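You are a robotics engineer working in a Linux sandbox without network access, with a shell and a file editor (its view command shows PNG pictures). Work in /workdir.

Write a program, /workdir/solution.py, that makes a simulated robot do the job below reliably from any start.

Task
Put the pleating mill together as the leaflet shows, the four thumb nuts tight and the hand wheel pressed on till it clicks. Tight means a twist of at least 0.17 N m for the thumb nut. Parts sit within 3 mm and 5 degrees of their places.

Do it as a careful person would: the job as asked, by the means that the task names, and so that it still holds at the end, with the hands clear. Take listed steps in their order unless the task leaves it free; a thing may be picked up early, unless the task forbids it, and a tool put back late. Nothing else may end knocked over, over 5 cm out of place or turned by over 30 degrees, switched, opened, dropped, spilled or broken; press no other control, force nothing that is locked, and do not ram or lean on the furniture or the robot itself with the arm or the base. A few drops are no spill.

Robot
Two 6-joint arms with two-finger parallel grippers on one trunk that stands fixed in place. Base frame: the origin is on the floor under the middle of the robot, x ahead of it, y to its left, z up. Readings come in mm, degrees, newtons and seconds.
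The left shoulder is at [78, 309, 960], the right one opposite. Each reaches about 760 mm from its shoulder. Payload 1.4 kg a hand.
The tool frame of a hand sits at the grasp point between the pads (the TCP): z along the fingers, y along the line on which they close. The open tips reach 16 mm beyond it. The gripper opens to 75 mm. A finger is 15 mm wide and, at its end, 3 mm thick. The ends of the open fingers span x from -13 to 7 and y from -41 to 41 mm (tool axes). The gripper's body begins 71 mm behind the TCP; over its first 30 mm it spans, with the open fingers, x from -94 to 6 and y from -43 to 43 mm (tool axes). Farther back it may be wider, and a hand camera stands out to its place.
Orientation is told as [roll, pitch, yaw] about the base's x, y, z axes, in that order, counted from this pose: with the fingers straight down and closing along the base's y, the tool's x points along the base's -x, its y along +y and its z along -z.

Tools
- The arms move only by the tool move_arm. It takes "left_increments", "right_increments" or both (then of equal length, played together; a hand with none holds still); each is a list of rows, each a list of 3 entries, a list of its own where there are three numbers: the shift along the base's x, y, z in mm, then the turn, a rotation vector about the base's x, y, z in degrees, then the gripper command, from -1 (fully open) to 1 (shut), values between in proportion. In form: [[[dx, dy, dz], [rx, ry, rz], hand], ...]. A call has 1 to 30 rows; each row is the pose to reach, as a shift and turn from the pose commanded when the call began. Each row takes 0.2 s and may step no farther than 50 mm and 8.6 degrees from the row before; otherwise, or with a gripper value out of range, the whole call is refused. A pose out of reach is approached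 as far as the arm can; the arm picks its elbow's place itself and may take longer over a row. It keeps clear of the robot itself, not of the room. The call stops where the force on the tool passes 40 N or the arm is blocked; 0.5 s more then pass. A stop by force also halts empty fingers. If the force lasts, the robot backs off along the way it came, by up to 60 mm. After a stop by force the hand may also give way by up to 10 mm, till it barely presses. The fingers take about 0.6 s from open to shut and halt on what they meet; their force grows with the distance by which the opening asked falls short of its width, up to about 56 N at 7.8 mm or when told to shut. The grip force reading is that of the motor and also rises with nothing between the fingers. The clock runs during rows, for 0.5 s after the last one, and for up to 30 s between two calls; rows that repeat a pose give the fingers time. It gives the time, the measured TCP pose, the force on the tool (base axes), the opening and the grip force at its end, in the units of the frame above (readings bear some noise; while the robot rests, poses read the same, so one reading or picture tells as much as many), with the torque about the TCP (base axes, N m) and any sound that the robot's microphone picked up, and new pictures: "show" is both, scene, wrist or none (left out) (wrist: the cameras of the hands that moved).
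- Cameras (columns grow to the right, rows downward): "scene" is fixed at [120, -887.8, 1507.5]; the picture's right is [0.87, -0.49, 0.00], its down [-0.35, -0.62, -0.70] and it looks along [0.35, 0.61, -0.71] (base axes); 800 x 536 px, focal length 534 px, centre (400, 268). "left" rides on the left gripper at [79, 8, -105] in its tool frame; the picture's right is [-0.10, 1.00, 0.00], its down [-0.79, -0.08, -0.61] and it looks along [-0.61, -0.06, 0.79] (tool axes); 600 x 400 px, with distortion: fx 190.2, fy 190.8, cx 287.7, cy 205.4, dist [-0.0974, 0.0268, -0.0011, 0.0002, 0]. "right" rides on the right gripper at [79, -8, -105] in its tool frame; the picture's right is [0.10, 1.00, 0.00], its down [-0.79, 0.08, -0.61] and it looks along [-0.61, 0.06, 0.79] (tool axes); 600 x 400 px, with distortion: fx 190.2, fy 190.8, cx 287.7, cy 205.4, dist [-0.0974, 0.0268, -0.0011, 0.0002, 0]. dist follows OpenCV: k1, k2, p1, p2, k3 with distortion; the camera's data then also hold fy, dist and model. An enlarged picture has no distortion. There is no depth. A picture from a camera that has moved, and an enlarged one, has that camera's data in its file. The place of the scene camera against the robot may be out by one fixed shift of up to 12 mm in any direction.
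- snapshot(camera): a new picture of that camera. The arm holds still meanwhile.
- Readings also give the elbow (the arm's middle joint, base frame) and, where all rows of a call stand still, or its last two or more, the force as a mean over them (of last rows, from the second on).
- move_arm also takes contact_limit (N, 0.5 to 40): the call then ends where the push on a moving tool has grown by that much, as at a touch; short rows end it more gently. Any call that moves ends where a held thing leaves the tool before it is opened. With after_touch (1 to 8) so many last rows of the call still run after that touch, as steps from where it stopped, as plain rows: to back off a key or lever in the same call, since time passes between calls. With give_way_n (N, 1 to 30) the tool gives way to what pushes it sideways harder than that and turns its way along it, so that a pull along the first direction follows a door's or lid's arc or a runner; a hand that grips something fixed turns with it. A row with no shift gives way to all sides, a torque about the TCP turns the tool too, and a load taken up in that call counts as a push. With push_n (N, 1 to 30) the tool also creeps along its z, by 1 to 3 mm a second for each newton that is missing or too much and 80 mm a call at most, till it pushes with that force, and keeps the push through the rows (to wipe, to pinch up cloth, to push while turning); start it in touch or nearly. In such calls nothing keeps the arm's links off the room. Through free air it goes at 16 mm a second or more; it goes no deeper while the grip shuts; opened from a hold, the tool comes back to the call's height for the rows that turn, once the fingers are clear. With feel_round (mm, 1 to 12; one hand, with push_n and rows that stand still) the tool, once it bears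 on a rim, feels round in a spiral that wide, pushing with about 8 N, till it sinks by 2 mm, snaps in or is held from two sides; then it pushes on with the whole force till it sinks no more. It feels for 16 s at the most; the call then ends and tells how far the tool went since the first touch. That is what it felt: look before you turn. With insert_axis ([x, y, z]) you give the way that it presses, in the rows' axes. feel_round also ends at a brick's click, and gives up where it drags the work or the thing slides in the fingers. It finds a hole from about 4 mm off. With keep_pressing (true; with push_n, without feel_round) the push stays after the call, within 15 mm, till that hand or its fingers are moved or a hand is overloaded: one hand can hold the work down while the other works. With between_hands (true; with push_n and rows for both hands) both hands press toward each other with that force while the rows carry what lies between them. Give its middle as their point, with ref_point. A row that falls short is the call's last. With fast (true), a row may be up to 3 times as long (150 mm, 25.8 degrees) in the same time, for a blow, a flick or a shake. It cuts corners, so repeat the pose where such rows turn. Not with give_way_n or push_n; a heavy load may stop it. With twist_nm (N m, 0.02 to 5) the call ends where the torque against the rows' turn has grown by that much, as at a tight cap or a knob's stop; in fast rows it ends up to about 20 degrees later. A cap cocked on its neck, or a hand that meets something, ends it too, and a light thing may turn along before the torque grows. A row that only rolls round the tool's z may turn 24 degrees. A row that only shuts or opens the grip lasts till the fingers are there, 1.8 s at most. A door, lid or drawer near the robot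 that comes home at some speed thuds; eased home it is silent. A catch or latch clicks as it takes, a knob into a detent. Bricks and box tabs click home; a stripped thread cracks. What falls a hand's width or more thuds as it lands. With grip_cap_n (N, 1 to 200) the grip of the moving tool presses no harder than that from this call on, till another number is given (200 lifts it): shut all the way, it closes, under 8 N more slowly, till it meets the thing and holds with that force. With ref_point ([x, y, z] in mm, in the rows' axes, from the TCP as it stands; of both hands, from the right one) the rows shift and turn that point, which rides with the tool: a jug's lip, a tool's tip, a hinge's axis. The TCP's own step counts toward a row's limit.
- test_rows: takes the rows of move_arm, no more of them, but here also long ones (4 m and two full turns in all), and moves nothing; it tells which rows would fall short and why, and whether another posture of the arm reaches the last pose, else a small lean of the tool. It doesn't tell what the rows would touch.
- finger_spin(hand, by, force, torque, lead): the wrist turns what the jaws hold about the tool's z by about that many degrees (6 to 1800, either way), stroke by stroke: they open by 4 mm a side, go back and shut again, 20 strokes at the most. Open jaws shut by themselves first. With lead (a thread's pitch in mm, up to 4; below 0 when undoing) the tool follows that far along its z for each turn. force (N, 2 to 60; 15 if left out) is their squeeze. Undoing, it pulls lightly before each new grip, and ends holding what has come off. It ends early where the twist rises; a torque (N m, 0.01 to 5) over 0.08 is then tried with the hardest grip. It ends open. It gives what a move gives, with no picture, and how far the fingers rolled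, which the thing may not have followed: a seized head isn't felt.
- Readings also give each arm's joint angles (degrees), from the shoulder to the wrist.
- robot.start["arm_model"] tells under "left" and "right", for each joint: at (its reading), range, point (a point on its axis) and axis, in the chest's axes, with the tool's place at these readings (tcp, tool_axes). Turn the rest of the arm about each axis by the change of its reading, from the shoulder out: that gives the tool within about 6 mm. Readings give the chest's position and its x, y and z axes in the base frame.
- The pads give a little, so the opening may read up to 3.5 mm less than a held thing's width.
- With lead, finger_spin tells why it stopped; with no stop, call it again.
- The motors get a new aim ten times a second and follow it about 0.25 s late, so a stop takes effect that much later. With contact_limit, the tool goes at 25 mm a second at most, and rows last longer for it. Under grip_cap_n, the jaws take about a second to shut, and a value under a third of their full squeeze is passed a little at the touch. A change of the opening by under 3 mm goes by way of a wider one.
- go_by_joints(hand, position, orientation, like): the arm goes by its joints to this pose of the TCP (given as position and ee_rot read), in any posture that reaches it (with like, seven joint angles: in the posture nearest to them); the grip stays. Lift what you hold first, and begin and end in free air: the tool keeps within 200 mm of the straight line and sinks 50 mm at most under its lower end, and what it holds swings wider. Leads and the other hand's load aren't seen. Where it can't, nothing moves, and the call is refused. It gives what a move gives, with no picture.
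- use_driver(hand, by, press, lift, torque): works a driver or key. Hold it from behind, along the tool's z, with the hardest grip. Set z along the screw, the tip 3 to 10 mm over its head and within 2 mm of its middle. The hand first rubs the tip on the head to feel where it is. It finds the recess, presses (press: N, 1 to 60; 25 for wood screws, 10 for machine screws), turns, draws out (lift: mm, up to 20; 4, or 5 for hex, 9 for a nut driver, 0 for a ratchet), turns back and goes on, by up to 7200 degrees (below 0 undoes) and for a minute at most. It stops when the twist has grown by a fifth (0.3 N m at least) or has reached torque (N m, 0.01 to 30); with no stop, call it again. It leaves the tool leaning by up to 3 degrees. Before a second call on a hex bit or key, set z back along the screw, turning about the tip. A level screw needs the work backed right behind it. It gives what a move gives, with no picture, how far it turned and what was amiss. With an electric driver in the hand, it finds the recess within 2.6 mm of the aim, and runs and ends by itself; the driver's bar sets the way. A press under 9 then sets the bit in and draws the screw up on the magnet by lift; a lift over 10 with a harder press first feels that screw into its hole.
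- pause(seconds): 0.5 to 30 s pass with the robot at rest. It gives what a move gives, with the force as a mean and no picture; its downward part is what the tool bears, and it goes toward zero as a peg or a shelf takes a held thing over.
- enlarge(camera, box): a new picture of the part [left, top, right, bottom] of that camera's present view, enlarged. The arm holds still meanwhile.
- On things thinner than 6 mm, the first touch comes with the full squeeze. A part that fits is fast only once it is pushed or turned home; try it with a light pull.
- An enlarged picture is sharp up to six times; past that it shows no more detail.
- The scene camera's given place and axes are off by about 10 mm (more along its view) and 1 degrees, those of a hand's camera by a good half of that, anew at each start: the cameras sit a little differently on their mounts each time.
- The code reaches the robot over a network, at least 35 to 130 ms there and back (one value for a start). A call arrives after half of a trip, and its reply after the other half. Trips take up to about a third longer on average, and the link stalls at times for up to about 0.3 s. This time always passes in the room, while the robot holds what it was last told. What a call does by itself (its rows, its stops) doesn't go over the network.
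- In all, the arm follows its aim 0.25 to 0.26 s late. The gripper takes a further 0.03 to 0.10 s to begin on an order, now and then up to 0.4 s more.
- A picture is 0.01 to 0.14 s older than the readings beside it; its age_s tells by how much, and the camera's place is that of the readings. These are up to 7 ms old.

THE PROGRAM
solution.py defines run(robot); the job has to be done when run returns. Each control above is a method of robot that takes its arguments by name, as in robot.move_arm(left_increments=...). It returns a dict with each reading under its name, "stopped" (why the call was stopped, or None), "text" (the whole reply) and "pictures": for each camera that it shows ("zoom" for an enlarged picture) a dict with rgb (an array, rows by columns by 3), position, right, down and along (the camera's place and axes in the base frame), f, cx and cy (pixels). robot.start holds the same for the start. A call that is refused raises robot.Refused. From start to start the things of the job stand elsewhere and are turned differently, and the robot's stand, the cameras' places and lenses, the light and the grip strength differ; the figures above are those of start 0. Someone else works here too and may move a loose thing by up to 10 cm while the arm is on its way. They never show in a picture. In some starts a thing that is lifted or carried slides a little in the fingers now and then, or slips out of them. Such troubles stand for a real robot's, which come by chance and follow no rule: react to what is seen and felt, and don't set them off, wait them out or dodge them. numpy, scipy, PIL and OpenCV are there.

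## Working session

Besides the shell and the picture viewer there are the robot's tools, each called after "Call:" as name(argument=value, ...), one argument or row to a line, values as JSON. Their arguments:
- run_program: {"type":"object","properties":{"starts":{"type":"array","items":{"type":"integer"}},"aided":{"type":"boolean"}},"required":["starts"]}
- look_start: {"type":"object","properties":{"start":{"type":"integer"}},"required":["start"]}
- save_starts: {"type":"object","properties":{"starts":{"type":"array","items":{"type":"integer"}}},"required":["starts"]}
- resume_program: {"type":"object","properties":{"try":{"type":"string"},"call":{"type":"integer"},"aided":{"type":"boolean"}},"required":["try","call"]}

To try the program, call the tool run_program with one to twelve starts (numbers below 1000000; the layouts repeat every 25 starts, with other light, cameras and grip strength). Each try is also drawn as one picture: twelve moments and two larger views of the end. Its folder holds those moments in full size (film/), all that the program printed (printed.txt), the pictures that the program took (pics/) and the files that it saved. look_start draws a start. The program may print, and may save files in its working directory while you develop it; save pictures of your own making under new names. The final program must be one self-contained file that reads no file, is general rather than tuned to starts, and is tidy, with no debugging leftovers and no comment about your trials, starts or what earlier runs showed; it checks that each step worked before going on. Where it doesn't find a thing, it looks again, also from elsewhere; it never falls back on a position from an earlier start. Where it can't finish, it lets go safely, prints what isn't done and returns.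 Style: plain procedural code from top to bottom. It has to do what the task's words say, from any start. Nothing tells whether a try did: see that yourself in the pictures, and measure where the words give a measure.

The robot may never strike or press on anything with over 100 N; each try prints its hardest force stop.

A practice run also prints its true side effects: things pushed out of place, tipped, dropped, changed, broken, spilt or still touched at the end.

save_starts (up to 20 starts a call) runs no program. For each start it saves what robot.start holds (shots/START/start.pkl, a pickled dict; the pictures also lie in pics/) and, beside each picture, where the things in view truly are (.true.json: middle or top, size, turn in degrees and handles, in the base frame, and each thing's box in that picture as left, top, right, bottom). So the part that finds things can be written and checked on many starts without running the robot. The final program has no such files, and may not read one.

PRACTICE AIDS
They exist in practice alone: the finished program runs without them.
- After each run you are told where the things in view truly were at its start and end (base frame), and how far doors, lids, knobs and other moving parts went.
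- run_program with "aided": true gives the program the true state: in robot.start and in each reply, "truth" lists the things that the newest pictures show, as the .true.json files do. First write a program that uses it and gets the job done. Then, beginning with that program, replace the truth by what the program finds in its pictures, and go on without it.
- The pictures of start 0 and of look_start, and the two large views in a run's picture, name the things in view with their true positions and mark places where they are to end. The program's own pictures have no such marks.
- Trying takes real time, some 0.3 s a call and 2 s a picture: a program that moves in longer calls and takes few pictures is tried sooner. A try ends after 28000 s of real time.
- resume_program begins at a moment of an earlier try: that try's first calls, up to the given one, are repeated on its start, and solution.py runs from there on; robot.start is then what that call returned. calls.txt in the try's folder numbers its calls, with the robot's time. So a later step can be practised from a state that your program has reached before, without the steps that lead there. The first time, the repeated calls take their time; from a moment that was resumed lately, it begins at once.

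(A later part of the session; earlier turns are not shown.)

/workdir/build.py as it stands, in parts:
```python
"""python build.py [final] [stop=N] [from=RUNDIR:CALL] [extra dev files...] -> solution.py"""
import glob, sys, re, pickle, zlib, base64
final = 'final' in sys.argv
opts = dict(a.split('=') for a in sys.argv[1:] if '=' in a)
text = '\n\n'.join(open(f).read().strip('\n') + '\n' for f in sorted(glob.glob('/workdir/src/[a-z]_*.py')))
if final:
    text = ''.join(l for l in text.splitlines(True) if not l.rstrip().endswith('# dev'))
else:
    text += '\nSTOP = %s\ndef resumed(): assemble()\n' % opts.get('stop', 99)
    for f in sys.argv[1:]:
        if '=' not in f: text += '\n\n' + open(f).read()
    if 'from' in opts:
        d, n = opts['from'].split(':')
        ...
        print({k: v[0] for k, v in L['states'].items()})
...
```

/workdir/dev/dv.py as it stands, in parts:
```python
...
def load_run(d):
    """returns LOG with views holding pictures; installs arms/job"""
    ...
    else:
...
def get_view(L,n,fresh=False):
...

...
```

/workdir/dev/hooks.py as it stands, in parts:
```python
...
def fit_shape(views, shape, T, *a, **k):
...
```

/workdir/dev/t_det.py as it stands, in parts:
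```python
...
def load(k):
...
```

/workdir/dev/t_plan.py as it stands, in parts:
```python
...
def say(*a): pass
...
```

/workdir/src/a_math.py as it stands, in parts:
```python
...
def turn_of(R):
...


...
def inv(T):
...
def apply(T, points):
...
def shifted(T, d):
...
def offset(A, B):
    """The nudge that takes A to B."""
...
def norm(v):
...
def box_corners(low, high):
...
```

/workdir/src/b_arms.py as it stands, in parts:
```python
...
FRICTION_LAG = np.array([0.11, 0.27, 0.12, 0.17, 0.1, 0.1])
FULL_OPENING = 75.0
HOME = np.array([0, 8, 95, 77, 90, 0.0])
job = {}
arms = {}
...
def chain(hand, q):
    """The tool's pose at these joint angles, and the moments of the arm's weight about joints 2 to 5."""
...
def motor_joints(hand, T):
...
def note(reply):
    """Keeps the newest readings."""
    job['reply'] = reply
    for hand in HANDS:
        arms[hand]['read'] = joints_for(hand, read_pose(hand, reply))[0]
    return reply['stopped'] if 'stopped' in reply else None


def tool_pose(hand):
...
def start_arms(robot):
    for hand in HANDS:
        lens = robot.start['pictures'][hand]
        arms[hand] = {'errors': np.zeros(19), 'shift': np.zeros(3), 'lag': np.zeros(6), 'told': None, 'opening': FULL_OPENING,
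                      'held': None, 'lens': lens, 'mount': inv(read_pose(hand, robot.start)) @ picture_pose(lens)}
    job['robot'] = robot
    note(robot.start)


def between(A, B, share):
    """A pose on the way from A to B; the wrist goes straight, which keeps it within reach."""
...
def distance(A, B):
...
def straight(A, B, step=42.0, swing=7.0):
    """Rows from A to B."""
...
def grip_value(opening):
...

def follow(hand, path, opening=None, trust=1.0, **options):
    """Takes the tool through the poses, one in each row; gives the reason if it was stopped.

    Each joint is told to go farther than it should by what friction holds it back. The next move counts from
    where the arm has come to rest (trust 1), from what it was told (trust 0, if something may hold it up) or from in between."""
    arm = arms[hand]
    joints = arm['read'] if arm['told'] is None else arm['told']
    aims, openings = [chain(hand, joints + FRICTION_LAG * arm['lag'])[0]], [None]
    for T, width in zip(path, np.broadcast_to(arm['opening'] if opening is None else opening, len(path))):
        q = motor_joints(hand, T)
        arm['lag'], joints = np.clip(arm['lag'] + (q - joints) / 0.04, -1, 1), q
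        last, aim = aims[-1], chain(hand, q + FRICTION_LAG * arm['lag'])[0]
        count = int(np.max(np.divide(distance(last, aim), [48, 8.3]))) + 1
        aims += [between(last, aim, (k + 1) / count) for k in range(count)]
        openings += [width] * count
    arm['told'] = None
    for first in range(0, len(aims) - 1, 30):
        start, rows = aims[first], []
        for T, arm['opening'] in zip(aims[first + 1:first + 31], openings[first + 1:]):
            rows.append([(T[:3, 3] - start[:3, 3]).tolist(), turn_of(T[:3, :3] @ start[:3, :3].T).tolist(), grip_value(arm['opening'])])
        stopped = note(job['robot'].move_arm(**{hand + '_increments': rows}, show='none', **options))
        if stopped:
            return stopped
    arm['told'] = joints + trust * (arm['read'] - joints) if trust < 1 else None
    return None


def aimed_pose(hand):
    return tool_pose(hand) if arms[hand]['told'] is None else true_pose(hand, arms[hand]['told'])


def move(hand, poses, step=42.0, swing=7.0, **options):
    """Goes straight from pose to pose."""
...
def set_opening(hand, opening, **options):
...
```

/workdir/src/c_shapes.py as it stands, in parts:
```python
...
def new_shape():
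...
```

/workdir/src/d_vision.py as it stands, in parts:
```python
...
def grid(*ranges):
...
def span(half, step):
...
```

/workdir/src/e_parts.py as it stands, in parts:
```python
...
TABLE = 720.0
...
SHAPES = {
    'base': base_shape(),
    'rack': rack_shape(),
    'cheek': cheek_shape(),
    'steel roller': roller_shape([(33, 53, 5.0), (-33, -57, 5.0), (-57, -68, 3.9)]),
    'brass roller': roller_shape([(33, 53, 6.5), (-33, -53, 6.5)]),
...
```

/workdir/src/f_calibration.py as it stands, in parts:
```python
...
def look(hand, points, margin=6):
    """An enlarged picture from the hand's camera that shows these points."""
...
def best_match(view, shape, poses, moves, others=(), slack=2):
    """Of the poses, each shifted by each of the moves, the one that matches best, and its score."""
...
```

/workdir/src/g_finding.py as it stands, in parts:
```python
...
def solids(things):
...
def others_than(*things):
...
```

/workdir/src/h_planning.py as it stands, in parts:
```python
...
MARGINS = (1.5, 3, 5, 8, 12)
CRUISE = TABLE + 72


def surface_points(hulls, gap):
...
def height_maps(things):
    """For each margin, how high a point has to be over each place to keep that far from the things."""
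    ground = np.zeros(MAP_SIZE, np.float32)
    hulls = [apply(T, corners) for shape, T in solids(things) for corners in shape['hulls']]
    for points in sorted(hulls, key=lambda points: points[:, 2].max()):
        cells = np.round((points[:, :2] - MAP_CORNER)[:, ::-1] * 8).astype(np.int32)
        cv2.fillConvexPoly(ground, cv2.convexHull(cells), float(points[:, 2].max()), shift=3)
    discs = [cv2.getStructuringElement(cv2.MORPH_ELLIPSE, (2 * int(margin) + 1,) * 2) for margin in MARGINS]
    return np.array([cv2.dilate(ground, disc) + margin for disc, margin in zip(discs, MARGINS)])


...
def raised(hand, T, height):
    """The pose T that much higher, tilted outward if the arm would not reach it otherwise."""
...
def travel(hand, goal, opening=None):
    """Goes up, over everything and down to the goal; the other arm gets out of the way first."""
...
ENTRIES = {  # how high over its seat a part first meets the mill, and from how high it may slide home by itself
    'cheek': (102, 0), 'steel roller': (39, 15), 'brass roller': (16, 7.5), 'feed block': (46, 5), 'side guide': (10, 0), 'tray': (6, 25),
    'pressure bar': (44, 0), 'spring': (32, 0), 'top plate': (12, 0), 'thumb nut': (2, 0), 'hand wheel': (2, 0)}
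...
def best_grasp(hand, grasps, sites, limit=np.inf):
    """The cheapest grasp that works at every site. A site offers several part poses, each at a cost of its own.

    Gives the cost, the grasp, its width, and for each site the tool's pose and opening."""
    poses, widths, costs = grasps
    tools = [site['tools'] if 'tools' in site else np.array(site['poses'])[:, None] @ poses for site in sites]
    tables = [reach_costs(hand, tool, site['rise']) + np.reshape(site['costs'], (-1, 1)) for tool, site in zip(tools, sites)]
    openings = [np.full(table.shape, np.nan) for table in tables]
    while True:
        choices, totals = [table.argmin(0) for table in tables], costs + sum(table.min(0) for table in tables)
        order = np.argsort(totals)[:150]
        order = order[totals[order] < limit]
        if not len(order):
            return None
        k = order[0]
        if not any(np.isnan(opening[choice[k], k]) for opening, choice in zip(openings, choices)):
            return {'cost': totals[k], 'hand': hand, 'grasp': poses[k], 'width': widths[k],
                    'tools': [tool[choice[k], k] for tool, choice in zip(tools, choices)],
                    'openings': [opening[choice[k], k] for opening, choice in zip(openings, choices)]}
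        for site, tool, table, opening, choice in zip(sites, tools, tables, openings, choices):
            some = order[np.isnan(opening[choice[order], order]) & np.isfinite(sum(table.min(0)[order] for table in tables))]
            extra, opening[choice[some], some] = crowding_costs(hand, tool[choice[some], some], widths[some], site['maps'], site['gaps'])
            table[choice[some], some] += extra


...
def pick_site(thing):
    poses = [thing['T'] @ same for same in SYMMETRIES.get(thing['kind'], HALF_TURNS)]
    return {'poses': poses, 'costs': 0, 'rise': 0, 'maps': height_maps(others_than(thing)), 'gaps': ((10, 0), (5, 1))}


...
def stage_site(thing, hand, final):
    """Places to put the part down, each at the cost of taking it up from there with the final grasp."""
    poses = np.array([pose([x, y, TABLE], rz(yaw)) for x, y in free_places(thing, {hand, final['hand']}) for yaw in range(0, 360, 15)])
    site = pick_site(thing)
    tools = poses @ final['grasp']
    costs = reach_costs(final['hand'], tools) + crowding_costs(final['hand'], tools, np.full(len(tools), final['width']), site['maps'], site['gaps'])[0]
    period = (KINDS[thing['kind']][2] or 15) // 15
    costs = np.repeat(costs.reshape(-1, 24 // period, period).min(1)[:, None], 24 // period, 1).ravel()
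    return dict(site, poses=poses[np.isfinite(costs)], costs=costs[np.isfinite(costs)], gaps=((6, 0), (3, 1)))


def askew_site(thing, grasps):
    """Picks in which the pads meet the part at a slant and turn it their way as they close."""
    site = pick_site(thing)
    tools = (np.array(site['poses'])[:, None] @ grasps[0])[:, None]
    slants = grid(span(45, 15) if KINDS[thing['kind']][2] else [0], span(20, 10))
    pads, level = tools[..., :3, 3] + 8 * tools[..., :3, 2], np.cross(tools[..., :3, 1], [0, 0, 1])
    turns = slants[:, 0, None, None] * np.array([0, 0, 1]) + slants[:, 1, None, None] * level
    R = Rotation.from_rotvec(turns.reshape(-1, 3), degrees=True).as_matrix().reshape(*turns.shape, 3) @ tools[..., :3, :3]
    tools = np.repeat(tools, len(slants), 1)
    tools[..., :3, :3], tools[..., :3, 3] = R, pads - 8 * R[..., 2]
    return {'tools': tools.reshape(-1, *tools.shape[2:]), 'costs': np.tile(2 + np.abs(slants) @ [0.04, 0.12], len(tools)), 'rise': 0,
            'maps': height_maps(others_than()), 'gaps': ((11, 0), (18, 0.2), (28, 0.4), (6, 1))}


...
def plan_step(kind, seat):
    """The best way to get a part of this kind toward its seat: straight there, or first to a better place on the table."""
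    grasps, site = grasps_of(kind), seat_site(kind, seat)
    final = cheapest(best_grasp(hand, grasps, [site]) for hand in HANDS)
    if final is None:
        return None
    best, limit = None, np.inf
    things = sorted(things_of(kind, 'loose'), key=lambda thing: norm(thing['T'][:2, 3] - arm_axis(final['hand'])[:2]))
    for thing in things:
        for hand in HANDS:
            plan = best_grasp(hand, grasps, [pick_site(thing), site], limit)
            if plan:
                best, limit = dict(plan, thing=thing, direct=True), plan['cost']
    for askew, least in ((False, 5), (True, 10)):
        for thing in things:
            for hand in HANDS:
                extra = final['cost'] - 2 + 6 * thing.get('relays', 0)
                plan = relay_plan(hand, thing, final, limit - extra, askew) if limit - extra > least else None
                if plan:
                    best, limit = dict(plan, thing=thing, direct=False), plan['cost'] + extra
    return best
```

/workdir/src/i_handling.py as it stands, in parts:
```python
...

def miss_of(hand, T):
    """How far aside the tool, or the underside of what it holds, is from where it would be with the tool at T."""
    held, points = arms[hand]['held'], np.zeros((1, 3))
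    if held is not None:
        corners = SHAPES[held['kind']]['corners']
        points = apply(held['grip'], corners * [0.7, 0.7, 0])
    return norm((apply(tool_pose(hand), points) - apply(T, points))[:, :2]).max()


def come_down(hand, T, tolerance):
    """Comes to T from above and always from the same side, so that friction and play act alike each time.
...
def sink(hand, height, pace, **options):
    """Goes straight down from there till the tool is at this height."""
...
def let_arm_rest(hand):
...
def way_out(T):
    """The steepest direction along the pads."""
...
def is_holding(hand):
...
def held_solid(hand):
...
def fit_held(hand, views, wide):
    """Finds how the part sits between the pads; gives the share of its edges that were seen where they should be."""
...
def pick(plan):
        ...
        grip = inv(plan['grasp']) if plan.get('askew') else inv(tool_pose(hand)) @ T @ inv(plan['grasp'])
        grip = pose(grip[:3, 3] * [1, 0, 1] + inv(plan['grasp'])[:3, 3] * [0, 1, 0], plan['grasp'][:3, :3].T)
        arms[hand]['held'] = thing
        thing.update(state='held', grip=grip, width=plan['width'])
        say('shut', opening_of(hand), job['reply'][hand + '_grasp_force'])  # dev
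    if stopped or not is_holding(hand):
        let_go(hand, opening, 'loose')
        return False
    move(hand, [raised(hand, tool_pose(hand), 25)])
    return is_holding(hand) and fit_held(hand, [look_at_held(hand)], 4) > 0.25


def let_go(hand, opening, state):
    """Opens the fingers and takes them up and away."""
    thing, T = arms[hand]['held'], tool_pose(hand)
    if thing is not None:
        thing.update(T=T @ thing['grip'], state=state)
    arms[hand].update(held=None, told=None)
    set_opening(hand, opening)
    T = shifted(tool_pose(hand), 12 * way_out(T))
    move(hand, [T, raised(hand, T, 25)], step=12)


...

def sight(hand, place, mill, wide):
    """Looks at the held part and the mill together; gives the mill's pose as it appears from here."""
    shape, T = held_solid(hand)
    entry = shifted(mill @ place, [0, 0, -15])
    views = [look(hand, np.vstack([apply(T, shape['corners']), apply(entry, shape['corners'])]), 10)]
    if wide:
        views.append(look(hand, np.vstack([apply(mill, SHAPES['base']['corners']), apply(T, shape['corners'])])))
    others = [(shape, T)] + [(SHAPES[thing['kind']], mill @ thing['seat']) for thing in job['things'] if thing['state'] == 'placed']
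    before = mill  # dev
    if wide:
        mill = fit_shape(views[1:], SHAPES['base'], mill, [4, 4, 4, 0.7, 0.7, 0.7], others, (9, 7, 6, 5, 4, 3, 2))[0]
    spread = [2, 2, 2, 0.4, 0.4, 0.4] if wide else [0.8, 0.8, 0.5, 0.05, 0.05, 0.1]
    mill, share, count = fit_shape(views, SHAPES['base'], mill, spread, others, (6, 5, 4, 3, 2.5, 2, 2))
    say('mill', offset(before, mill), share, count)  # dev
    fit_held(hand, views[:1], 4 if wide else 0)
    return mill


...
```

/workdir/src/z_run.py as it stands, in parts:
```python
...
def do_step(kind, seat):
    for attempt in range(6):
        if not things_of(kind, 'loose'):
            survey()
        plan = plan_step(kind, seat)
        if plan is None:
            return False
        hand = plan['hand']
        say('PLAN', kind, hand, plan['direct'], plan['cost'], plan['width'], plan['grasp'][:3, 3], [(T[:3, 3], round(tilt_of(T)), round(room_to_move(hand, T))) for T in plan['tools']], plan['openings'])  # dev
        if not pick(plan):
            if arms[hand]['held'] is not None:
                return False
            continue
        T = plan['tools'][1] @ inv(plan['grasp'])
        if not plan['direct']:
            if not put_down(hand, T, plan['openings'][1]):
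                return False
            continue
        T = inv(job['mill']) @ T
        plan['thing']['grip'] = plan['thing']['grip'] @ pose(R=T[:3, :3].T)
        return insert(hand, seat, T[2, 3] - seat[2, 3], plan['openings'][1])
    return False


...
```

```bash
cd /workdir && python - <<'E'
def sub(f,a,b):
    s=open(f).read(); assert s.count(a)==1,(f,a,s.count(a)); open(f,'w').write(s.replace(a,b))
f='src/b_arms.py'
sub(f,"FULL_OPENING = 75.0","STIFFNESS = np.array([80, 80, 80, 10, 10, 10.0])\nNO_LOAD = (np.zeros(3), np.zeros(3))\nFULL_OPENING = 75.0")
sub(f,"""    return reply['stopped'] if 'stopped' in reply else None""","""    return reply.get('stopped') or ('out of reach' if 'out of reach' in reply.get('text', '') else None)""")
sub(f,"'held': None, 'lens'","'load': NO_LOAD, 'held': None, 'lens'")
s=open(f).read(); a=s.index('def follow'); b=s.index('def aimed_pose')
s=s[:a]+'''def aim_for(hand, q):
    """What the arm has to be told so that it comes to the joint angles q despite friction and its load.

    The load is a force in the base's axes and the point in the tool's frame on which it acts."""
    force, point = arms[hand]['load']
    if force.any():
        here, *there = [apply(chain(hand, q + change)[0], point) for change in np.eye(7, 6, -1) * np.degrees(0.001)]
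        q = q - np.degrees((there - here) @ force / STIFFNESS)
    return chain(hand, q + FRICTION_LAG * arms[hand]['lag'])[0]


def follow(hand, path, opening=None, trust=1.0, load=None, **options):
    """Takes the tool through the poses, one in each row; gives the reason if it was stopped.

    The next move counts from where the arm has come to rest (trust 1), from what it was told (trust 0, if
    something may hold it up) or from in between."""
    arm = arms[hand]
    joints = arm['read'] if arm['told'] is None else arm['told']
    aims, openings = [aim_for(hand, joints)], [None]
    arm.update(told=None, load=load or arm['load'])
    for T, width in zip(path, np.broadcast_to(arm['opening'] if opening is None else opening, len(path))):
        q = motor_joints(hand, T)
        arm['lag'], joints = np.clip(arm['lag'] + (q - joints) / 0.04, -1, 1), q
        last, aim = aims[-1], aim_for(hand, q)
        count = int(np.max(np.divide(distance(last, aim), [48, 8.3]))) + 1
        aims += [between(last, aim, (k + 1) / count) for k in range(count)]
        openings += [width] * count
    for first in range(0, len(aims) - 1, 30):
        start, rows = aims[first], []
        for T, arm['opening'] in zip(aims[first + 1:first + 31], openings[first + 1:]):
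            rows.append([(T[:3, 3] - start[:3, 3]).tolist(), turn_of(T[:3, :3] @ start[:3, :3].T).tolist(), grip_value(arm['opening'])])
        stopped = note(job['robot'].move_arm(**{hand + '_increments': rows}, show='none', **options))
        if stopped:
            say('STOPPED', stopped)  # dev
            return stopped
    arm['told'] = joints + trust * (arm['read'] - joints) if trust < 1 else None
    return None


'''+s[b:]
open(f,'w').write(s)

f='src/c_shapes.py'
open(f,'a').write('''

def joined(parts):
    """One shape made of several, given as (shape, pose)."""
    whole = new_shape()
    for shape, T in parts:
        edges, R = shape['edges'], T[:3, :3]
        whole['edges'] = np.vstack([whole['edges'], np.c_[apply(T, edges[:, :3]), edges[:, 3:6] @ R.T, edges[:, 6]]])
        whole['solids'] += [planes @ inv(T) for planes in shape['solids']]
        whole['hulls'] += [apply(T, corners) for corners in shape['hulls']]
    return dict(whole, corners=np.vstack(whole['hulls']))
''')
f='src/h_planning.py'
sub(f,"CRUISE = TABLE + 72\n","CRUISE = TABLE + 72\nROBOT_STAND = box_corners([100, -430, 0], [160, 430, 862])\n")
sub(f,"hulls = [apply(T, corners) for shape, T in solids(things) for corners in shape['hulls']]","hulls = [ROBOT_STAND] + [apply(T, corners) for shape, T in solids(things) for corners in shape['hulls']]")
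sub(f,"""    openings = [np.full(table.shape, np.nan) for table in tables]
""","""    for T in sites[0].get('shunned', ()):
        tables[0] += 4 * (norm((tools[0] - T)[..., :3, 3]) + 50 * norm((tools[0] - T)[..., :3, 2]) < 16)
    openings = [np.full(table.shape, np.nan) for table in tables]
""")
sub(f,"'gaps': ((10, 0), (5, 1))}","'gaps': ((10, 0), (5, 1)),\n            'shunned': thing.get('shunned', [])}")
sub(f,"return dict(site, poses=poses[np.isfinite(costs)]","return dict(site, shunned=[], poses=poses[np.isfinite(costs)]")
sub(f,"""    return {'tools': tools.reshape(-1, *tools.shape[2:]), 'costs': np.tile(2 + np.abs(slants) @ [0.04, 0.12], len(tools)), 'rise': 0,
            'maps': height_maps(others_than()), 'gaps': ((11, 0), (18, 0.2), (28, 0.4), (6, 1))}""","""    return dict(site, tools=tools.reshape(-1, *tools.shape[2:]), costs=np.tile(2 + np.abs(slants) @ [0.04, 0.12], len(tools)),
                maps=height_maps(others_than()), gaps=((11, 0), (18, 0.2), (28, 0.4), (6, 1)))""")
sub(f,"best, limit = dict(plan, thing=thing, direct=False), plan['cost'] + extra","best, limit = dict(plan, thing=thing, direct=False, askew=askew), plan['cost'] + extra")

f='src/i_handling.py'
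sub(f,"def miss_of(hand, T):","WEIGHTS = {'steel roller': 3.0, 'brass roller': 3.3, 'cheek': 1.4, 'pressure bar': 1.0, 'top plate': 1.0, 'feed block': 0.7}\n\n\ndef miss_of(hand, T):")
sub(f,"""    move(hand, [raised(hand, tool_pose(hand), 25)])
""","""    T, weight = tool_pose(hand), np.array([0, 0, -WEIGHTS.get(thing['kind'], 0.0)])
    follow(hand, [T] + straight(T, raised(hand, T, 28), 9), load=(weight, apply(grip, SHAPES[thing['kind']]['corners'].mean(0))))
    say('lifted', (tool_pose(hand) - T)[:3, 3])  # dev
""")
sub(f,"""    arms[hand].update(held=None, told=None)
    set_opening(hand, opening)
    T = shifted(tool_pose(hand), 12 * way_out(T))
    move(hand, [T, raised(hand, T, 25)], step=12)
""","""    arms[hand]['held'] = None
    follow(hand, [T] * 3, [arms[hand]['opening'], opening, opening], load=NO_LOAD)
    say('opened', (tool_pose(hand) - T)[:3, 3])  # dev
    T = shifted(T, 12 * way_out(T))
    move(hand, [T, raised(hand, T, 25)], step=12)
""")
s=open(f).read(); a=s.index('def sight(')
s=s[:a]+'''def mill_parts():
    return [(SHAPES[thing['kind']], thing['seat']) for thing in job['things'] if thing['state'] == 'placed']


def fit_mill(views, mill, others):
    """The mill's pose as it appears in these views, of which the last shows all of it, and how well it fits."""
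    whole = joined([(SHAPES['base'], np.eye(4))] + mill_parts())
    for reach, step, slack in ((4, 1.0, 2), (12, 1.5, 3)):
        T, _ = best_match(views[-1], whole, [mill], grid(span(reach, step), span(reach, step), span(reach / 2, 2)), others, slack)
        T, share, _ = fit_shape(views[-1:], whole, T, [3, 3, 3, 0.6, 0.6, 0.6], others, (6, 5, 4, 3, 2, 2))
        if share > 0.35:
            break
    before = T  # dev
    others = others + [(shape, T @ seat) for shape, seat in mill_parts()]
    T, fine, count = fit_shape(views, SHAPES['base'], T, [0.5, 0.5, 0.5, 0.2, 0.2, 0.2], others, (4, 3, 2.5, 2, 2))
    say('mill', offset(mill, T), share, offset(before, T)[:3], fine, count)  # dev
    return T if share > 0.25 else mill


def look_at_mill(hand, mill):
    return look(hand, apply(mill, SHAPES['base']['corners']), 0)


def sight(hand, mill, slip):
    """Looks at the held part and the mill together; gives the mill's pose as it appears from here."""
    shape, T = held_solid(hand)
    corners = apply(T, shape['corners'])
    views = [look(hand, np.vstack([corners, corners - [0, 0, 15]]), 10), look_at_mill(hand, mill)]
    if fit_held(hand, views[:1], slip) < 0.3 and not slip:
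        fit_held(hand, views[:1], 6)
    return fit_mill(views, mill, [held_solid(hand)])


def line_up(hand, place, mill):
    """Brings the held part to this place in the mill's frame, by sight."""
    held = arms[hand]['held']
    for _ in range(3):
        if come_down(hand, mill @ place @ inv(held['grip']), 9) or not is_holding(hand):
            return None
        mill = sight(hand, mill, 0)
        goal = mill @ place @ inv(held['grip'])
        say('line up', offset(mill @ place, tool_pose(hand) @ held['grip']), miss_of(hand, goal))  # dev
        if miss_of(hand, goal) < 4:
            break
    if miss_of(hand, goal) > 0.9:
        come_down(hand, goal, 0.8)
    return mill


def lower(hand, seat, height, pace):
    """Lowers the held part to this height over its seat, unless something holds it up; gives the height that it has come to."""
    grip, start = arms[hand]['held']['grip'], aimed_pose(hand)[2, 3]
    level = (seat @ inv(grip))[2, 3]
    for z in np.linspace(start, level + height, int(abs(start - level - height) / 36) + 2)[1:]:
        stopped = sink(hand, z, pace)
        say('lower', z - level, offset(seat, tool_pose(hand) @ grip), job['reply'][hand + '_force'])  # dev
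        if stopped or tool_pose(hand)[2, 3] > z + 9:
            break
    return tool_pose(hand)[2, 3] - level


def insert(hand, seat, drop, opening):
    """Lowers the held part into its seat, and lets go drop above it."""
    held = arms[hand]['held']
    entry = ENTRIES[held['kind']][0]
    over = shifted(seat, [0, 0, max(entry, drop) + 3])
    if travel(hand, job['mill'] @ shifted(over, [0, 0, 7]) @ inv(held['grip'])) or not is_holding(hand):
        return False
    let_arm_rest(hand)
    mill = sight(hand, job['mill'], 4)
    for attempt in range(8):
        mill = line_up(hand, over, mill)
        if mill is None:
            return False
        height = max(entry - 9, drop - 1.5)
        reached = lower(hand, mill @ seat, height, 2.2)
        if reached < entry - 3.5 and height > drop - 1.5:
            reached = lower(hand, mill @ seat, drop - 1.5, 6)
        say('IN', offset(sight(hand, mill, 0) @ seat, tool_pose(hand) @ held['grip']))  # dev
        if reached < drop + 3:
            let_go(hand, opening, 'placed')
            held.update(seat=seat, T=job['mill'] @ seat)
            look_at_mill(hand, mill)  # dev
            return True
    return False
'''
open(f,'w').write(s)
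sub('src/z_run.py',"""                return False
            continue
        T = plan""","""                return False
            plan['thing']['shunned'] = plan['thing'].get('shunned', []) + [plan['tools'][0]]
            continue
        T = plan""")
E
cat dev/t_plan.py | head -50; python dev/t_plan.py 1 3 4 5 2>&1 | tail -90 | cut -c1-150
```

```text
exec(open('dev/dv.py').read())
import json,os
def say(*a): pass
NAME={'die spring':'spring','slotted cheek':'cheek','catch tray':'tray'}
MILL={0:(555.5,-180),1:(505.5,-180),2:(505.5,-180),3:(505.5,-80),4:(505.5,20),5:(505.5,-130),6:(505.5,-80),7:(505.5,-80),8:(505.5,-80),9:(505.5,-80),10:(505.5,-80),11:(555.5,-130)}
NUTS={0:[(671,-104),(726,-379),(362,-248),(399,-163)],1:[(439,-327),(386,-261),(446,-97),(364,-317)]}
def truth_of(layout):
    T={}
    for c in ['scene','left','right']:
        for t in json.load(open(f'shots/{layout}/pics/000_{c}.true.json'))['things']: T[(t['name'],tuple(t['centre']))]=t
    return list(T.values())
STEPS=[('cheek',(0,43,0)),('cheek',(0,-43,0)),('steel roller',(0,0,23.7)),('brass roller',(0,0,49.1)),('feed block',(-44,0,0)),('side guide',(-44,23,36)),('side guide',(-44,-23,36)),('tray',(46.5,0,0)),('pressure bar',(0,43,58)),('pressure bar',(0,-43,58))]+[('spring',(x,y,70)) for x,y in POSTS]+[('top plate',(0,0,90))]+[('thumb nut',(x,y,100)) for x,y in POSTS]+[('hand wheel',(0,-66,23.7))]
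def setup(k,mill=None):
    for h in HANDS: arms[h]={'errors':np.zeros(19),'shift':np.zeros(3),'held':None}
    job['mill']=pose([*(mill or MILL[k]),BASE_TOP]); job['things']=[{'kind':'base','T':job['mill'],'state':'fixed'}]
    for t in truth_of(k):
        kind=NAME.get(t['name'],t['name'])
        if kind=='steel roller':
            T=pose([*t['centre'][:2],TABLE],rz(t['yaw']-5))
            job['things']+=[{'kind':'rack','T':T,'state':'fixed'}]+[{'kind':n,'T':T@pose(p),'state':'loose'} for n,p in ON_RACK.items()]
        elif kind not in ON_RACK:
            job['things'].append({'kind':kind,'T':pose([*t['centre'][:2],TABLE],rz(t['yaw']+90)),'state':'loose'})
    for p in NUTS.get(k,[]): job['things'].append({'kind':'thumb nut','T':pose([*p,TABLE]),'state':'loose'})
def show(kind,p,t):
    s=''
    for T,o in zip(p['tools'],p['openings']):
        s+=' | %s tilt%2.0f lean%3.0f yaw%4.0f room%3.0f open%2.0f'%(T[:3,3].round().astype(int),tilt_of(T),np.degrees(np.arcsin(T[2,1])),np.degrees(np.arctan2(-T[0,1],T[1,1])),room_to_move(p['hand'],T),o)
    print('%-12s %s %s c%4.1f w%2.0f g%s'%(kind,'DIR' if p['direct'] else 'rel',p['hand'][0],p['cost'],p['width'],p['grasp'][:3,3].round().astype(int)),s,'%.0fs'%t,flush=True)
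if len(sys.argv)>1:
  for k in map(int,sys.argv[1:]):
    setup(k); print('layout',k,MILL[k])
    for kind,p in STEPS:
        if not things_of(kind,'loose'): continue
        for _ in range(3):
            t=time.time(); plan=plan_step(kind,pose(p))
            if plan is None:
                print(kind,'NO PLAN',[(x['T'][:2,3],yaw_of(x['T'])) for x in things_of(kind,'loose')]); things_of(kind,'loose')[0].update(T=job['mill']@pose(p),state='placed'); break
            show(kind,plan,time.time()-t); th=plan['thing']
            if plan['direct']: th.update(T=job['mill']@pose(p),state='placed'); break
            th.update(T=plan['tools'][1]@inv(plan['grasp']),relays=th.get('relays',0)+1)
layout 1 (505.5, -180)
cheek        DIR r c 4.0 w18 g[17  0 52]  | [ 353 -138  772] tilt 8 lean -0 yaw  12 room113 open38 | [ 488 -137  783] tilt 8 lean -0 yaw  -0 room 60 o
cheek        rel l c 4.4 w18 g[14  0 49]  | [565 145 769] tilt16 lean -0 yaw -11 room 25 open38 | [358 108 769] tilt16 lean -0 yaw-120 room 53 open30 
cheek        DIR r c 3.7 w18 g[-16   0  49]  | [343  82 769] tilt 4 lean  0 yaw  60 room 27 open38 | [ 489 -223  780] tilt 4 lean  0 yaw  -0 room 65 o
steel roller DIR r c10.7 w25 g[ 0 -9  8]  | [ 614 -349  751] tilt17 lean-12 yaw  99 room 19 open45 | [ 503 -189  762] tilt22 lean-18 yaw  90 room 80 o
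brass roller DIR r c 8.5 w25 g[ 0 15 11]  | [ 664 -317  755] tilt27 lean 24 yaw -81 room 27 open45 | [ 506 -195  791] tilt12 lean  0 yaw  90 room 65 o
feed block   rel l c 8.6 w58 g[-22   0  29]  | [637  33 749] tilt40 lean  0 yaw -25 room 18 open75 | [336 101 749] tilt40 lean  0 yaw  30 room 79 open
feed block   DIR r c 6.3 w58 g[26  0 33]  | [332  99 753] tilt32 lean -0 yaw  30 room130 open75 | [ 435 -180  764] tilt32 lean -0 yaw  -0 room 91 open
side guide   DIR r c 7.6 w12 g[-20   0  22]  | [458  -9 742] tilt28 lean  0 yaw  -5 room 94 open32 | [ 442 -157  789] tilt28 lean  0 yaw  -0 room110 o
side guide   DIR r c 7.6 w12 g[-20   0  22]  | [421  34 742] tilt28 lean  0 yaw  44 room114 open32 | [ 442 -203  789] tilt28 lean  0 yaw  -0 room101 o
tray         DIR r c 7.7 w55 g[-15   0  20]  | [ 550 -471  740] tilt12 lean -0 yaw  -2 room 20 open75 | [ 567 -180  751] tilt12 lean -0 yaw  -0 room 1
pressure bar DIR r c 8.4 w18 g[25  0 20]  | [529 -51 740] tilt24 lean -0 yaw  18 room 58 open38 | [ 481 -137  809] tilt24 lean -0 yaw  -0 room119 open
pressure bar DIR r c16.5 w70 g[ 0  8 21]  | [ 646 -212  741] tilt32 lean  0 yaw  36 room 19 open75 | [ 506 -231  810] tilt32 lean  0 yaw  90 room 53 o
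spring       DIR r c 5.0 w15 g[-1  0 21]  | [ 341 -241  741] tilt 4 lean  0 yaw -92 room 43 open35 | [ 532 -138  822] tilt 4 lean  0 yaw -90 room 23 o
spring       DIR r c 4.2 w15 g[ 0  0 22]  | [332 -77 742] tilt 0 lean  0 yaw -60 room 44 open35 | [ 532 -223  822] tilt 0 lean  0 yaw 110 room 37 open
spring       DIR r c 7.1 w15 g[-5  0 22]  | [529  59 742] tilt28 lean  0 yaw  42 room 15 open35 | [ 475 -137  823] tilt28 lean  0 yaw  -0 room128 open
spring       rel l c 3.8 w15 g[ 1  0 19]  | [497 225 739] tilt 4 lean -0 yaw-112 room 32 open35 | [324 -87 739] tilt 4 lean -0 yaw-150 room 47 open27 
spring       DIR r c 4.2 w15 g[ 0  0 22]  | [323 -88 742] tilt 0 lean  0 yaw  30 room102 open35 | [ 480 -223  822] tilt 0 lean  0 yaw  40 room 46 open
top plate    DIR r c 3.8 w15 g[ 0  1 23]  | [ 447 -582  743] tilt 4 lean -0 yaw -93 room 37 open35 | [ 505 -179  844] tilt 4 lean -0 yaw -80 room 40 o
thumb nut    DIR r c 5.5 w23 g[ 0  0 18]  | [ 364 -317  738] tilt 0 lean  0 yaw-110 room 31 open43 | [ 532 -137  850] tilt 0 lean  0 yaw -90 room 20 o
thumb nut    DIR r c 4.7 w23 g[ 0  0 18]  | [ 386 -261  738] tilt 0 lean  0 yaw  90 room 77 open43 | [ 532 -223  850] tilt 0 lean  0 yaw 110 room 34 o
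thumb nut    DIR r c 4.7 w23 g[ 0  0 18]  | [ 439 -327  738] tilt 0 lean  0 yaw  -0 room 89 open43 | [ 480 -137  850] tilt 0 lean  0 yaw  90 room 35 o
thumb nut    DIR r c 4.7 w23 g[ 0  0 18]  | [446 -97 738] tilt 0 lean  0 yaw  90 room 74 open43 | [ 480 -223  850] tilt 0 lean  0 yaw -90 room 39 open
hand wheel   DIR r c 5.8 w41 g[ 0 -1  8]  | [ 552 -351  755] tilt 7 lean  6 yaw -81 room 41 open61 | [ 506 -247  763] tilt 4 lean  0 yaw -90 room 49 o
layout 3 (505.5, -80)
cheek        DIR l c 5.7 w18 g[-18   0  52]  | [442 282 772] tilt32 lean  0 yaw  23 room 88 open38 | [488 -37 783] tilt32 lean  0 yaw  -0 room 55 open
cheek        DIR r c 6.6 w18 g[18  0 52]  | [ 635 -118  772] tilt32 lean -0 yaw  31 room 15 open38 | [ 488 -123  783] tilt32 lean -0 yaw  -0 room134 o
steel roller DIR r c 8.9 w25 g[ 0 -9  8]  | [ 532 -277  751] tilt12 lean -0 yaw  76 room 61 open45 | [503 -89 762] tilt22 lean-18 yaw  90 room104 open
brass roller DIR r c 6.2 w25 g[ 0  5 10]  | [ 587 -287  755] tilt21 lean -6 yaw  76 room 38 open45 | [506 -85 790] tilt20 lean  0 yaw  90 room 49 open
feed block   DIR l c 6.3 w58 g[26  0 33]  | [618 256 753] tilt32 lean -0 yaw -48 room 36 open75 | [435 -80 764] tilt32 lean -0 yaw  -0 room 59 open66 
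side guide   DIR l c 7.6 w12 g[20  0 22]  | [371 230 742] tilt28 lean -0 yaw   3 room 59 open32 | [442 -57 789] tilt28 lean -0 yaw  -0 room 58 open20 
side guide   DIR r c 7.6 w12 g[-20   0  22]  | [382 137 742] tilt28 lean  0 yaw  88 room 50 open32 | [ 442 -103  789] tilt28 lean  0 yaw  -0 room125 o
tray         rel r c10.6 w50 g[  0 -18  20]  | [ 665 -451  740] tilt48 lean -0 yaw  26 room 22 open70 | [ 359 -545  740] tilt48 lean -0 yaw-120 room 3
tray         DIR r c16.0 w55 g[-19   0  27]  | [ 366 -569  747] tilt20 lean -0 yaw -30 room124 open75 | [571 -80 763] tilt20 lean -0 yaw  -0 room 12 o
pressure bar DIR l c 9.3 w18 g[31  0 20]  | [449 135 740] tilt24 lean -0 yaw -27 room122 open38 | [475 -37 809] tilt24 lean -0 yaw  -0 room 34 open26 
pressure bar rel l c 7.2 w18 g[-1  0 20]  | [576 121 740] tilt24 lean  0 yaw -50 room 36 open38 | [351 128 740] tilt24 lean  0 yaw  -0 room 80 open30 
pressure bar DIR r c 8.2 w18 g[-27   0  21]  | [324 128 741] tilt12 lean  0 yaw  -0 room 33 open38 | [ 478 -123  810] tilt12 lean  0 yaw  -0 room 74 o
spring       DIR r c 5.9 w15 g[-4  0 23]  | [407  51 743] tilt24 lean  0 yaw -43 room 37 open35 | [528 -38 824] tilt24 lean  0 yaw  20 room 42 open23 
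spring       DIR r c 5.1 w15 g[-1  0 21]  | [452  29 741] tilt 4 lean  0 yaw 142 room 29 open35 | [ 531 -122  822] tilt 4 lean  0 yaw 130 room 22 open
spring       DIR l c 5.9 w15 g[-4  0 23]  | [547  39 743] tilt24 lean  0 yaw -44 room 34 open35 | [477 -34 824] tilt24 lean  0 yaw -50 room 43 open23 
spring       rel l c 3.8 w15 g[-1  0 19]  | [458 237 739] tilt 4 lean  0 yaw -92 room 71 open35 | [321 -24 739] tilt 4 lean  0 yaw  -0 room 90 open27 
spring       DIR r c 4.2 w15 g[ 0  0 22]  | [323 -24 742] tilt 0 lean  0 yaw  -0 room 92 open35 | [ 480 -123  822] tilt 0 lean  0 yaw -80 room 33 open
top plate    DIR r c 4.8 w15 g[ 0  0 23]  | [ 356 -126  743] tilt 0 lean  0 yaw   1 room101 open35 | [506 -80 844] tilt 0 lean  0 yaw -80 room 25 open
hand wheel   DIR r c 4.9 w41 g[ 0 -2  8]  | [ 473 -255  755] tilt 8 lean  0 yaw-104 room 26 open61 | [ 506 -148  763] tilt 8 lean  0 yaw -90 room 26 o
layout 4 (505.5, 20)
cheek        DIR l c 4.3 w18 g[-14   0  49]  | [417 257 769] tilt16 lean  0 yaw   8 room108 open38 | [492  63 780] tilt16 lean  0 yaw  -0 room 56 open
cheek        DIR r c 4.6 w18 g[16  0 48]  | [345  10 768] tilt24 lean -0 yaw  16 room128 open38 | [490 -23 779] tilt24 lean -0 yaw  -0 room 65 open26 
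steel roller DIR r c 8.9 w25 g[ 0 -9  8]  | [ 559 -228  751] tilt12 lean -0 yaw  91 room 28 open45 | [503  11 762] tilt22 lean-18 yaw  90 room 54 open
brass roller DIR r c 7.9 w25 g[ 0  5 10]  | [ 615 -224  755] tilt23 lean-12 yaw  91 room 26 open45 | [504  15 793] tilt21 lean -6 yaw  90 room 27 open
feed block   DIR l c 6.3 w58 g[26  0 33]  | [574 398 753] tilt32 lean -0 yaw -32 room 74 open75 | [435  20 764] tilt32 lean -0 yaw  -0 room127 open66 
side guide   DIR l c 7.6 w12 g[-20   0  22]  | [470 331 742] tilt28 lean  0 yaw -28 room113 open32 | [442  43 789] tilt28 lean  0 yaw  -0 room127 open
side guide   DIR l c 7.6 w12 g[-20   0  22]  | [531 224 742] tilt28 lean  0 yaw -75 room 82 open32 | [442  -3 789] tilt28 lean  0 yaw  -0 room 97 open
tray         rel r c 7.0 w55 g[15  0 20]  | [629 -74 740] tilt36 lean -0 yaw  12 room 24 open75 | [339 -77 740] tilt36 lean -0 yaw -45 room 39 open67 
tray         DIR l c21.2 w55 g[10  0 31]  | [358 -95 751] tilt28 lean  0 yaw -45 room110 open75 | [562  20 787] tilt28 lean  0 yaw  -0 room 18 open63 
pressure bar DIR l c 8.2 w18 g[27  0 21]  | [412 165 741] tilt12 lean -0 yaw  39 room111 open38 | [478  63 810] tilt12 lean -0 yaw  -0 room 48 open26 
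pressure bar DIR l c17.0 w70 g[ 0 -9 20]  | [601 140 740] tilt36 lean -0 yaw -20 room 73 open75 | [506 -14 809] tilt36 lean -0 yaw -90 room 39 open75 
spring       DIR l c 5.9 w15 g[ 4  0 23]  | [435 416 743] tilt24 lean -0 yaw -69 room 47 open35 | [530  66 824] tilt24 lean -0 yaw -60 room 44 open23 
spring       DIR r c 6.1 w15 g[-4  0 23]  | [470 -92 743] tilt24 lean  0 yaw -21 room110 open35 | [528 -25 824] tilt24 lean  0 yaw  30 room 36 open23 
spring       DIR l c 5.8 w15 g[-2  0 23]  | [601 205 743] tilt20 lean  0 yaw -10 room 24 open35 | [477  63 824] tilt20 lean  0 yaw  -0 room 75 open23 
spring       rel l c11.5 w15 g[ 9  0 19]  | [699 138 739] tilt48 lean -0 yaw -12 room 21 open35 | [325 -79 739] tilt48 lean -0 yaw-105 room 88 open27 
spring       DIR r c 5.1 w15 g[-1  0 21]  | [323 -89 741] tilt 4 lean  0 yaw -65 room 39 open35 | [479 -22 822] tilt 4 lean  0 yaw 140 room 28 open23 
top plate    DIR r c 5.5 w15 g[-4 -1 24]  | [ 396 -272  744] tilt28 lean  0 yaw -77 room 51 open35 | [501  19 845] tilt28 lean  0 yaw  10 room 39 open
hand wheel   DIR r c 8.7 w41 g[ 0 -7  7]  | [ 497 -227  754] tilt24 lean  0 yaw -89 room 60 open61 | [507 -53 762] tilt27 lean-12 yaw -90 room 12 open
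layout 5 (505.5, -130)
cheek        rel l c 5.6 w18 g[18  0 47]  | [596  68 767] tilt32 lean -0 yaw   1 room 28 open38 | [364 -11 767] tilt32 lean -0 yaw-135 room 34 open30 
cheek        DIR r c 4.3 w18 g[-14   0  49]  | [342 -34 769] tilt16 lean  0 yaw  45 room124 open38 | [492 -87 780] tilt16 lean  0 yaw  -0 room 68 open
cheek        rel r c13.1 w18 g[24  0 47]  | [662 -80 766] tilt41 lean-19 yaw  59 room 23 open54 | [334  -7 767] tilt32 lean -0 yaw -45 room 27 open30 
cheek        DIR r c 4.0 w18 g[17  0 52]  | [339 -12 772] tilt 8 lean -0 yaw -45 room 52 open38 | [ 488 -173  783] tilt 8 lean -0 yaw  -0 room 71 open
steel roller DIR r c 8.9 w25 g[ 0 -9  8]  | [ 544 -395  751] tilt12 lean -0 yaw  71 room 39 open45 | [ 503 -139  762] tilt22 lean-18 yaw  90 room 93 o
brass roller DIR r c 6.5 w25 g[ 0  5 10]  | [ 598 -409  755] tilt23 lean-12 yaw  71 room 38 open45 | [ 506 -135  790] tilt20 lean  0 yaw  90 room 65 o
feed block   rel l c 4.8 w56 g[ 0 -5 27]  | [592 183 747] tilt20 lean -0 yaw -24 room 27 open75 | [358 -11 747] tilt20 lean -0 yaw-120 room 78 open68 
feed block   DIR r c 6.3 w58 g[26  0 33]  | [332  -3 753] tilt32 lean -0 yaw -30 room 60 open75 | [ 435 -130  764] tilt32 lean -0 yaw  -0 room103 open
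side guide   DIR l c 8.1 w12 g[-14   0  21]  | [418 232 741] tilt32 lean  0 yaw -97 room 38 open32 | [ 447 -107  788] tilt32 lean  0 yaw  -0 room 28 o
side guide   rel l c 4.4 w12 g[ 0  0 18]  | [515 249 738] tilt 0 lean  0 yaw  64 room 57 open32 | [339 -72 738] tilt 0 lean  0 yaw-150 room 45 open24 
side guide   DIR r c 7.6 w12 g[20  0 22]  | [322 -82 742] tilt28 lean -0 yaw  30 room 69 open32 | [ 442 -153  789] tilt28 lean -0 yaw  -0 room111 open
tray         rel r c 4.9 w55 g[-5  0 22]  | [ 546 -547  742] tilt20 lean  0 yaw  -5 room 25 open75 | [345 -24 742] tilt20 lean  0 yaw  -0 room124 open
tray         DIR r c10.6 w55 g[-20   0  22]  | [370 -24 742] tilt16 lean -0 yaw  -0 room120 open75 | [ 572 -130  753] tilt16 lean -0 yaw  -0 room 15 o
pressure bar DIR r c10.4 w18 g[-26   0  21]  | [483 122 741] tilt32 lean  0 yaw  52 room 24 open38 | [479 -87 810] tilt32 lean  0 yaw  -0 room134 open
pressure bar rel l c 8.7 w18 g[31  0 20]  | [557  38 740] tilt24 lean  0 yaw  89 room 13 open38 | [378  -9 740] tilt24 lean  0 yaw  30 room 33 open30 
pressure bar DIR r c 6.9 w18 g[-30   0  18]  | [325 -39 738] tilt 0 lean  0 yaw  30 room 92 open38 | [ 476 -173  808] tilt 0 lean  0 yaw  -0 room 46 o
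spring       DIR r c 5.8 w15 g[-2  0 23]  | [457 -14 743] tilt20 lean  0 yaw -16 room 68 open35 | [529 -87 824] tilt20 lean  0 yaw  -0 room 42 open23 
spring       DIR r c 4.5 w15 g[ 0  0 22]  | [399  60 742] tilt 0 lean  0 yaw 131 room 31 open35 | [ 532 -173  822] tilt 0 lean  0 yaw -90 room 28 open
spring       DIR r c 4.2 w15 g[ 0  0 22]  | [ 481 -260  742] tilt 0 lean  0 yaw  11 room 65 open35 | [480 -87 822] tilt 0 lean  0 yaw 130 room 32 open
spring       DIR r c 5.8 w15 g[ 2  0 23]  | [352 158 743] tilt20 lean -0 yaw  41 room 27 open35 | [ 479 -171  824] tilt20 lean -0 yaw -70 room 50 open
top plate    DIR r c 3.9 w15 g[ 0  0 23]  | [ 373 -540  743] tilt 0 lean  0 yaw -87 room 88 open35 | [ 506 -130  844] tilt 0 lean  0 yaw -80 room 36 o
hand wheel   DIR r c 4.8 w41 g[ 0 -2  8]  | [ 488 -368  755] tilt 8 lean  0 yaw-109 room 46 open61 | [ 506 -198  763] tilt 8 lean  0 yaw -90 room 39 o
```

```bash
cd /workdir && python build.py stop=15 && python - <<'E'
import sys; sys.path.insert(0,'dev')
from dv import *
def say(*a): print(*a)
L=load_run(glob.glob('runs/019*')[0])
for a,b in ((3,4),(27,28),(46,47)):
    vs=[get_view(L,a),get_view(L,b)]; job['things']=vs[0]['things']; h=vs[0]['held']
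    t=time.time(); fit_mill(vs,shifted(vs[0]['mill'],[1,-2,0]),[(SHAPES[h['kind']],vs[0]['tool']@h['grip'])]); print(time.time()-t)
arms['right']['load']=(np.array([0,0,-3.]),np.zeros(3)); q=arms['right']['read']
print(aim_for('right',q)[:3,3]-chain('right',q)[0][:3,3])
E
```

```text
1837 lines
Traceback (most recent call last):
  File "<stdin>", line 7, in <module>
  File "/workdir/src/i_handling.py", line 185, in fit_mill
    say('mill', offset(mill, T), share, offset(before, T)[:3], fine, count)  # dev
    ^^^
NameError: name 'say' is not defined
```

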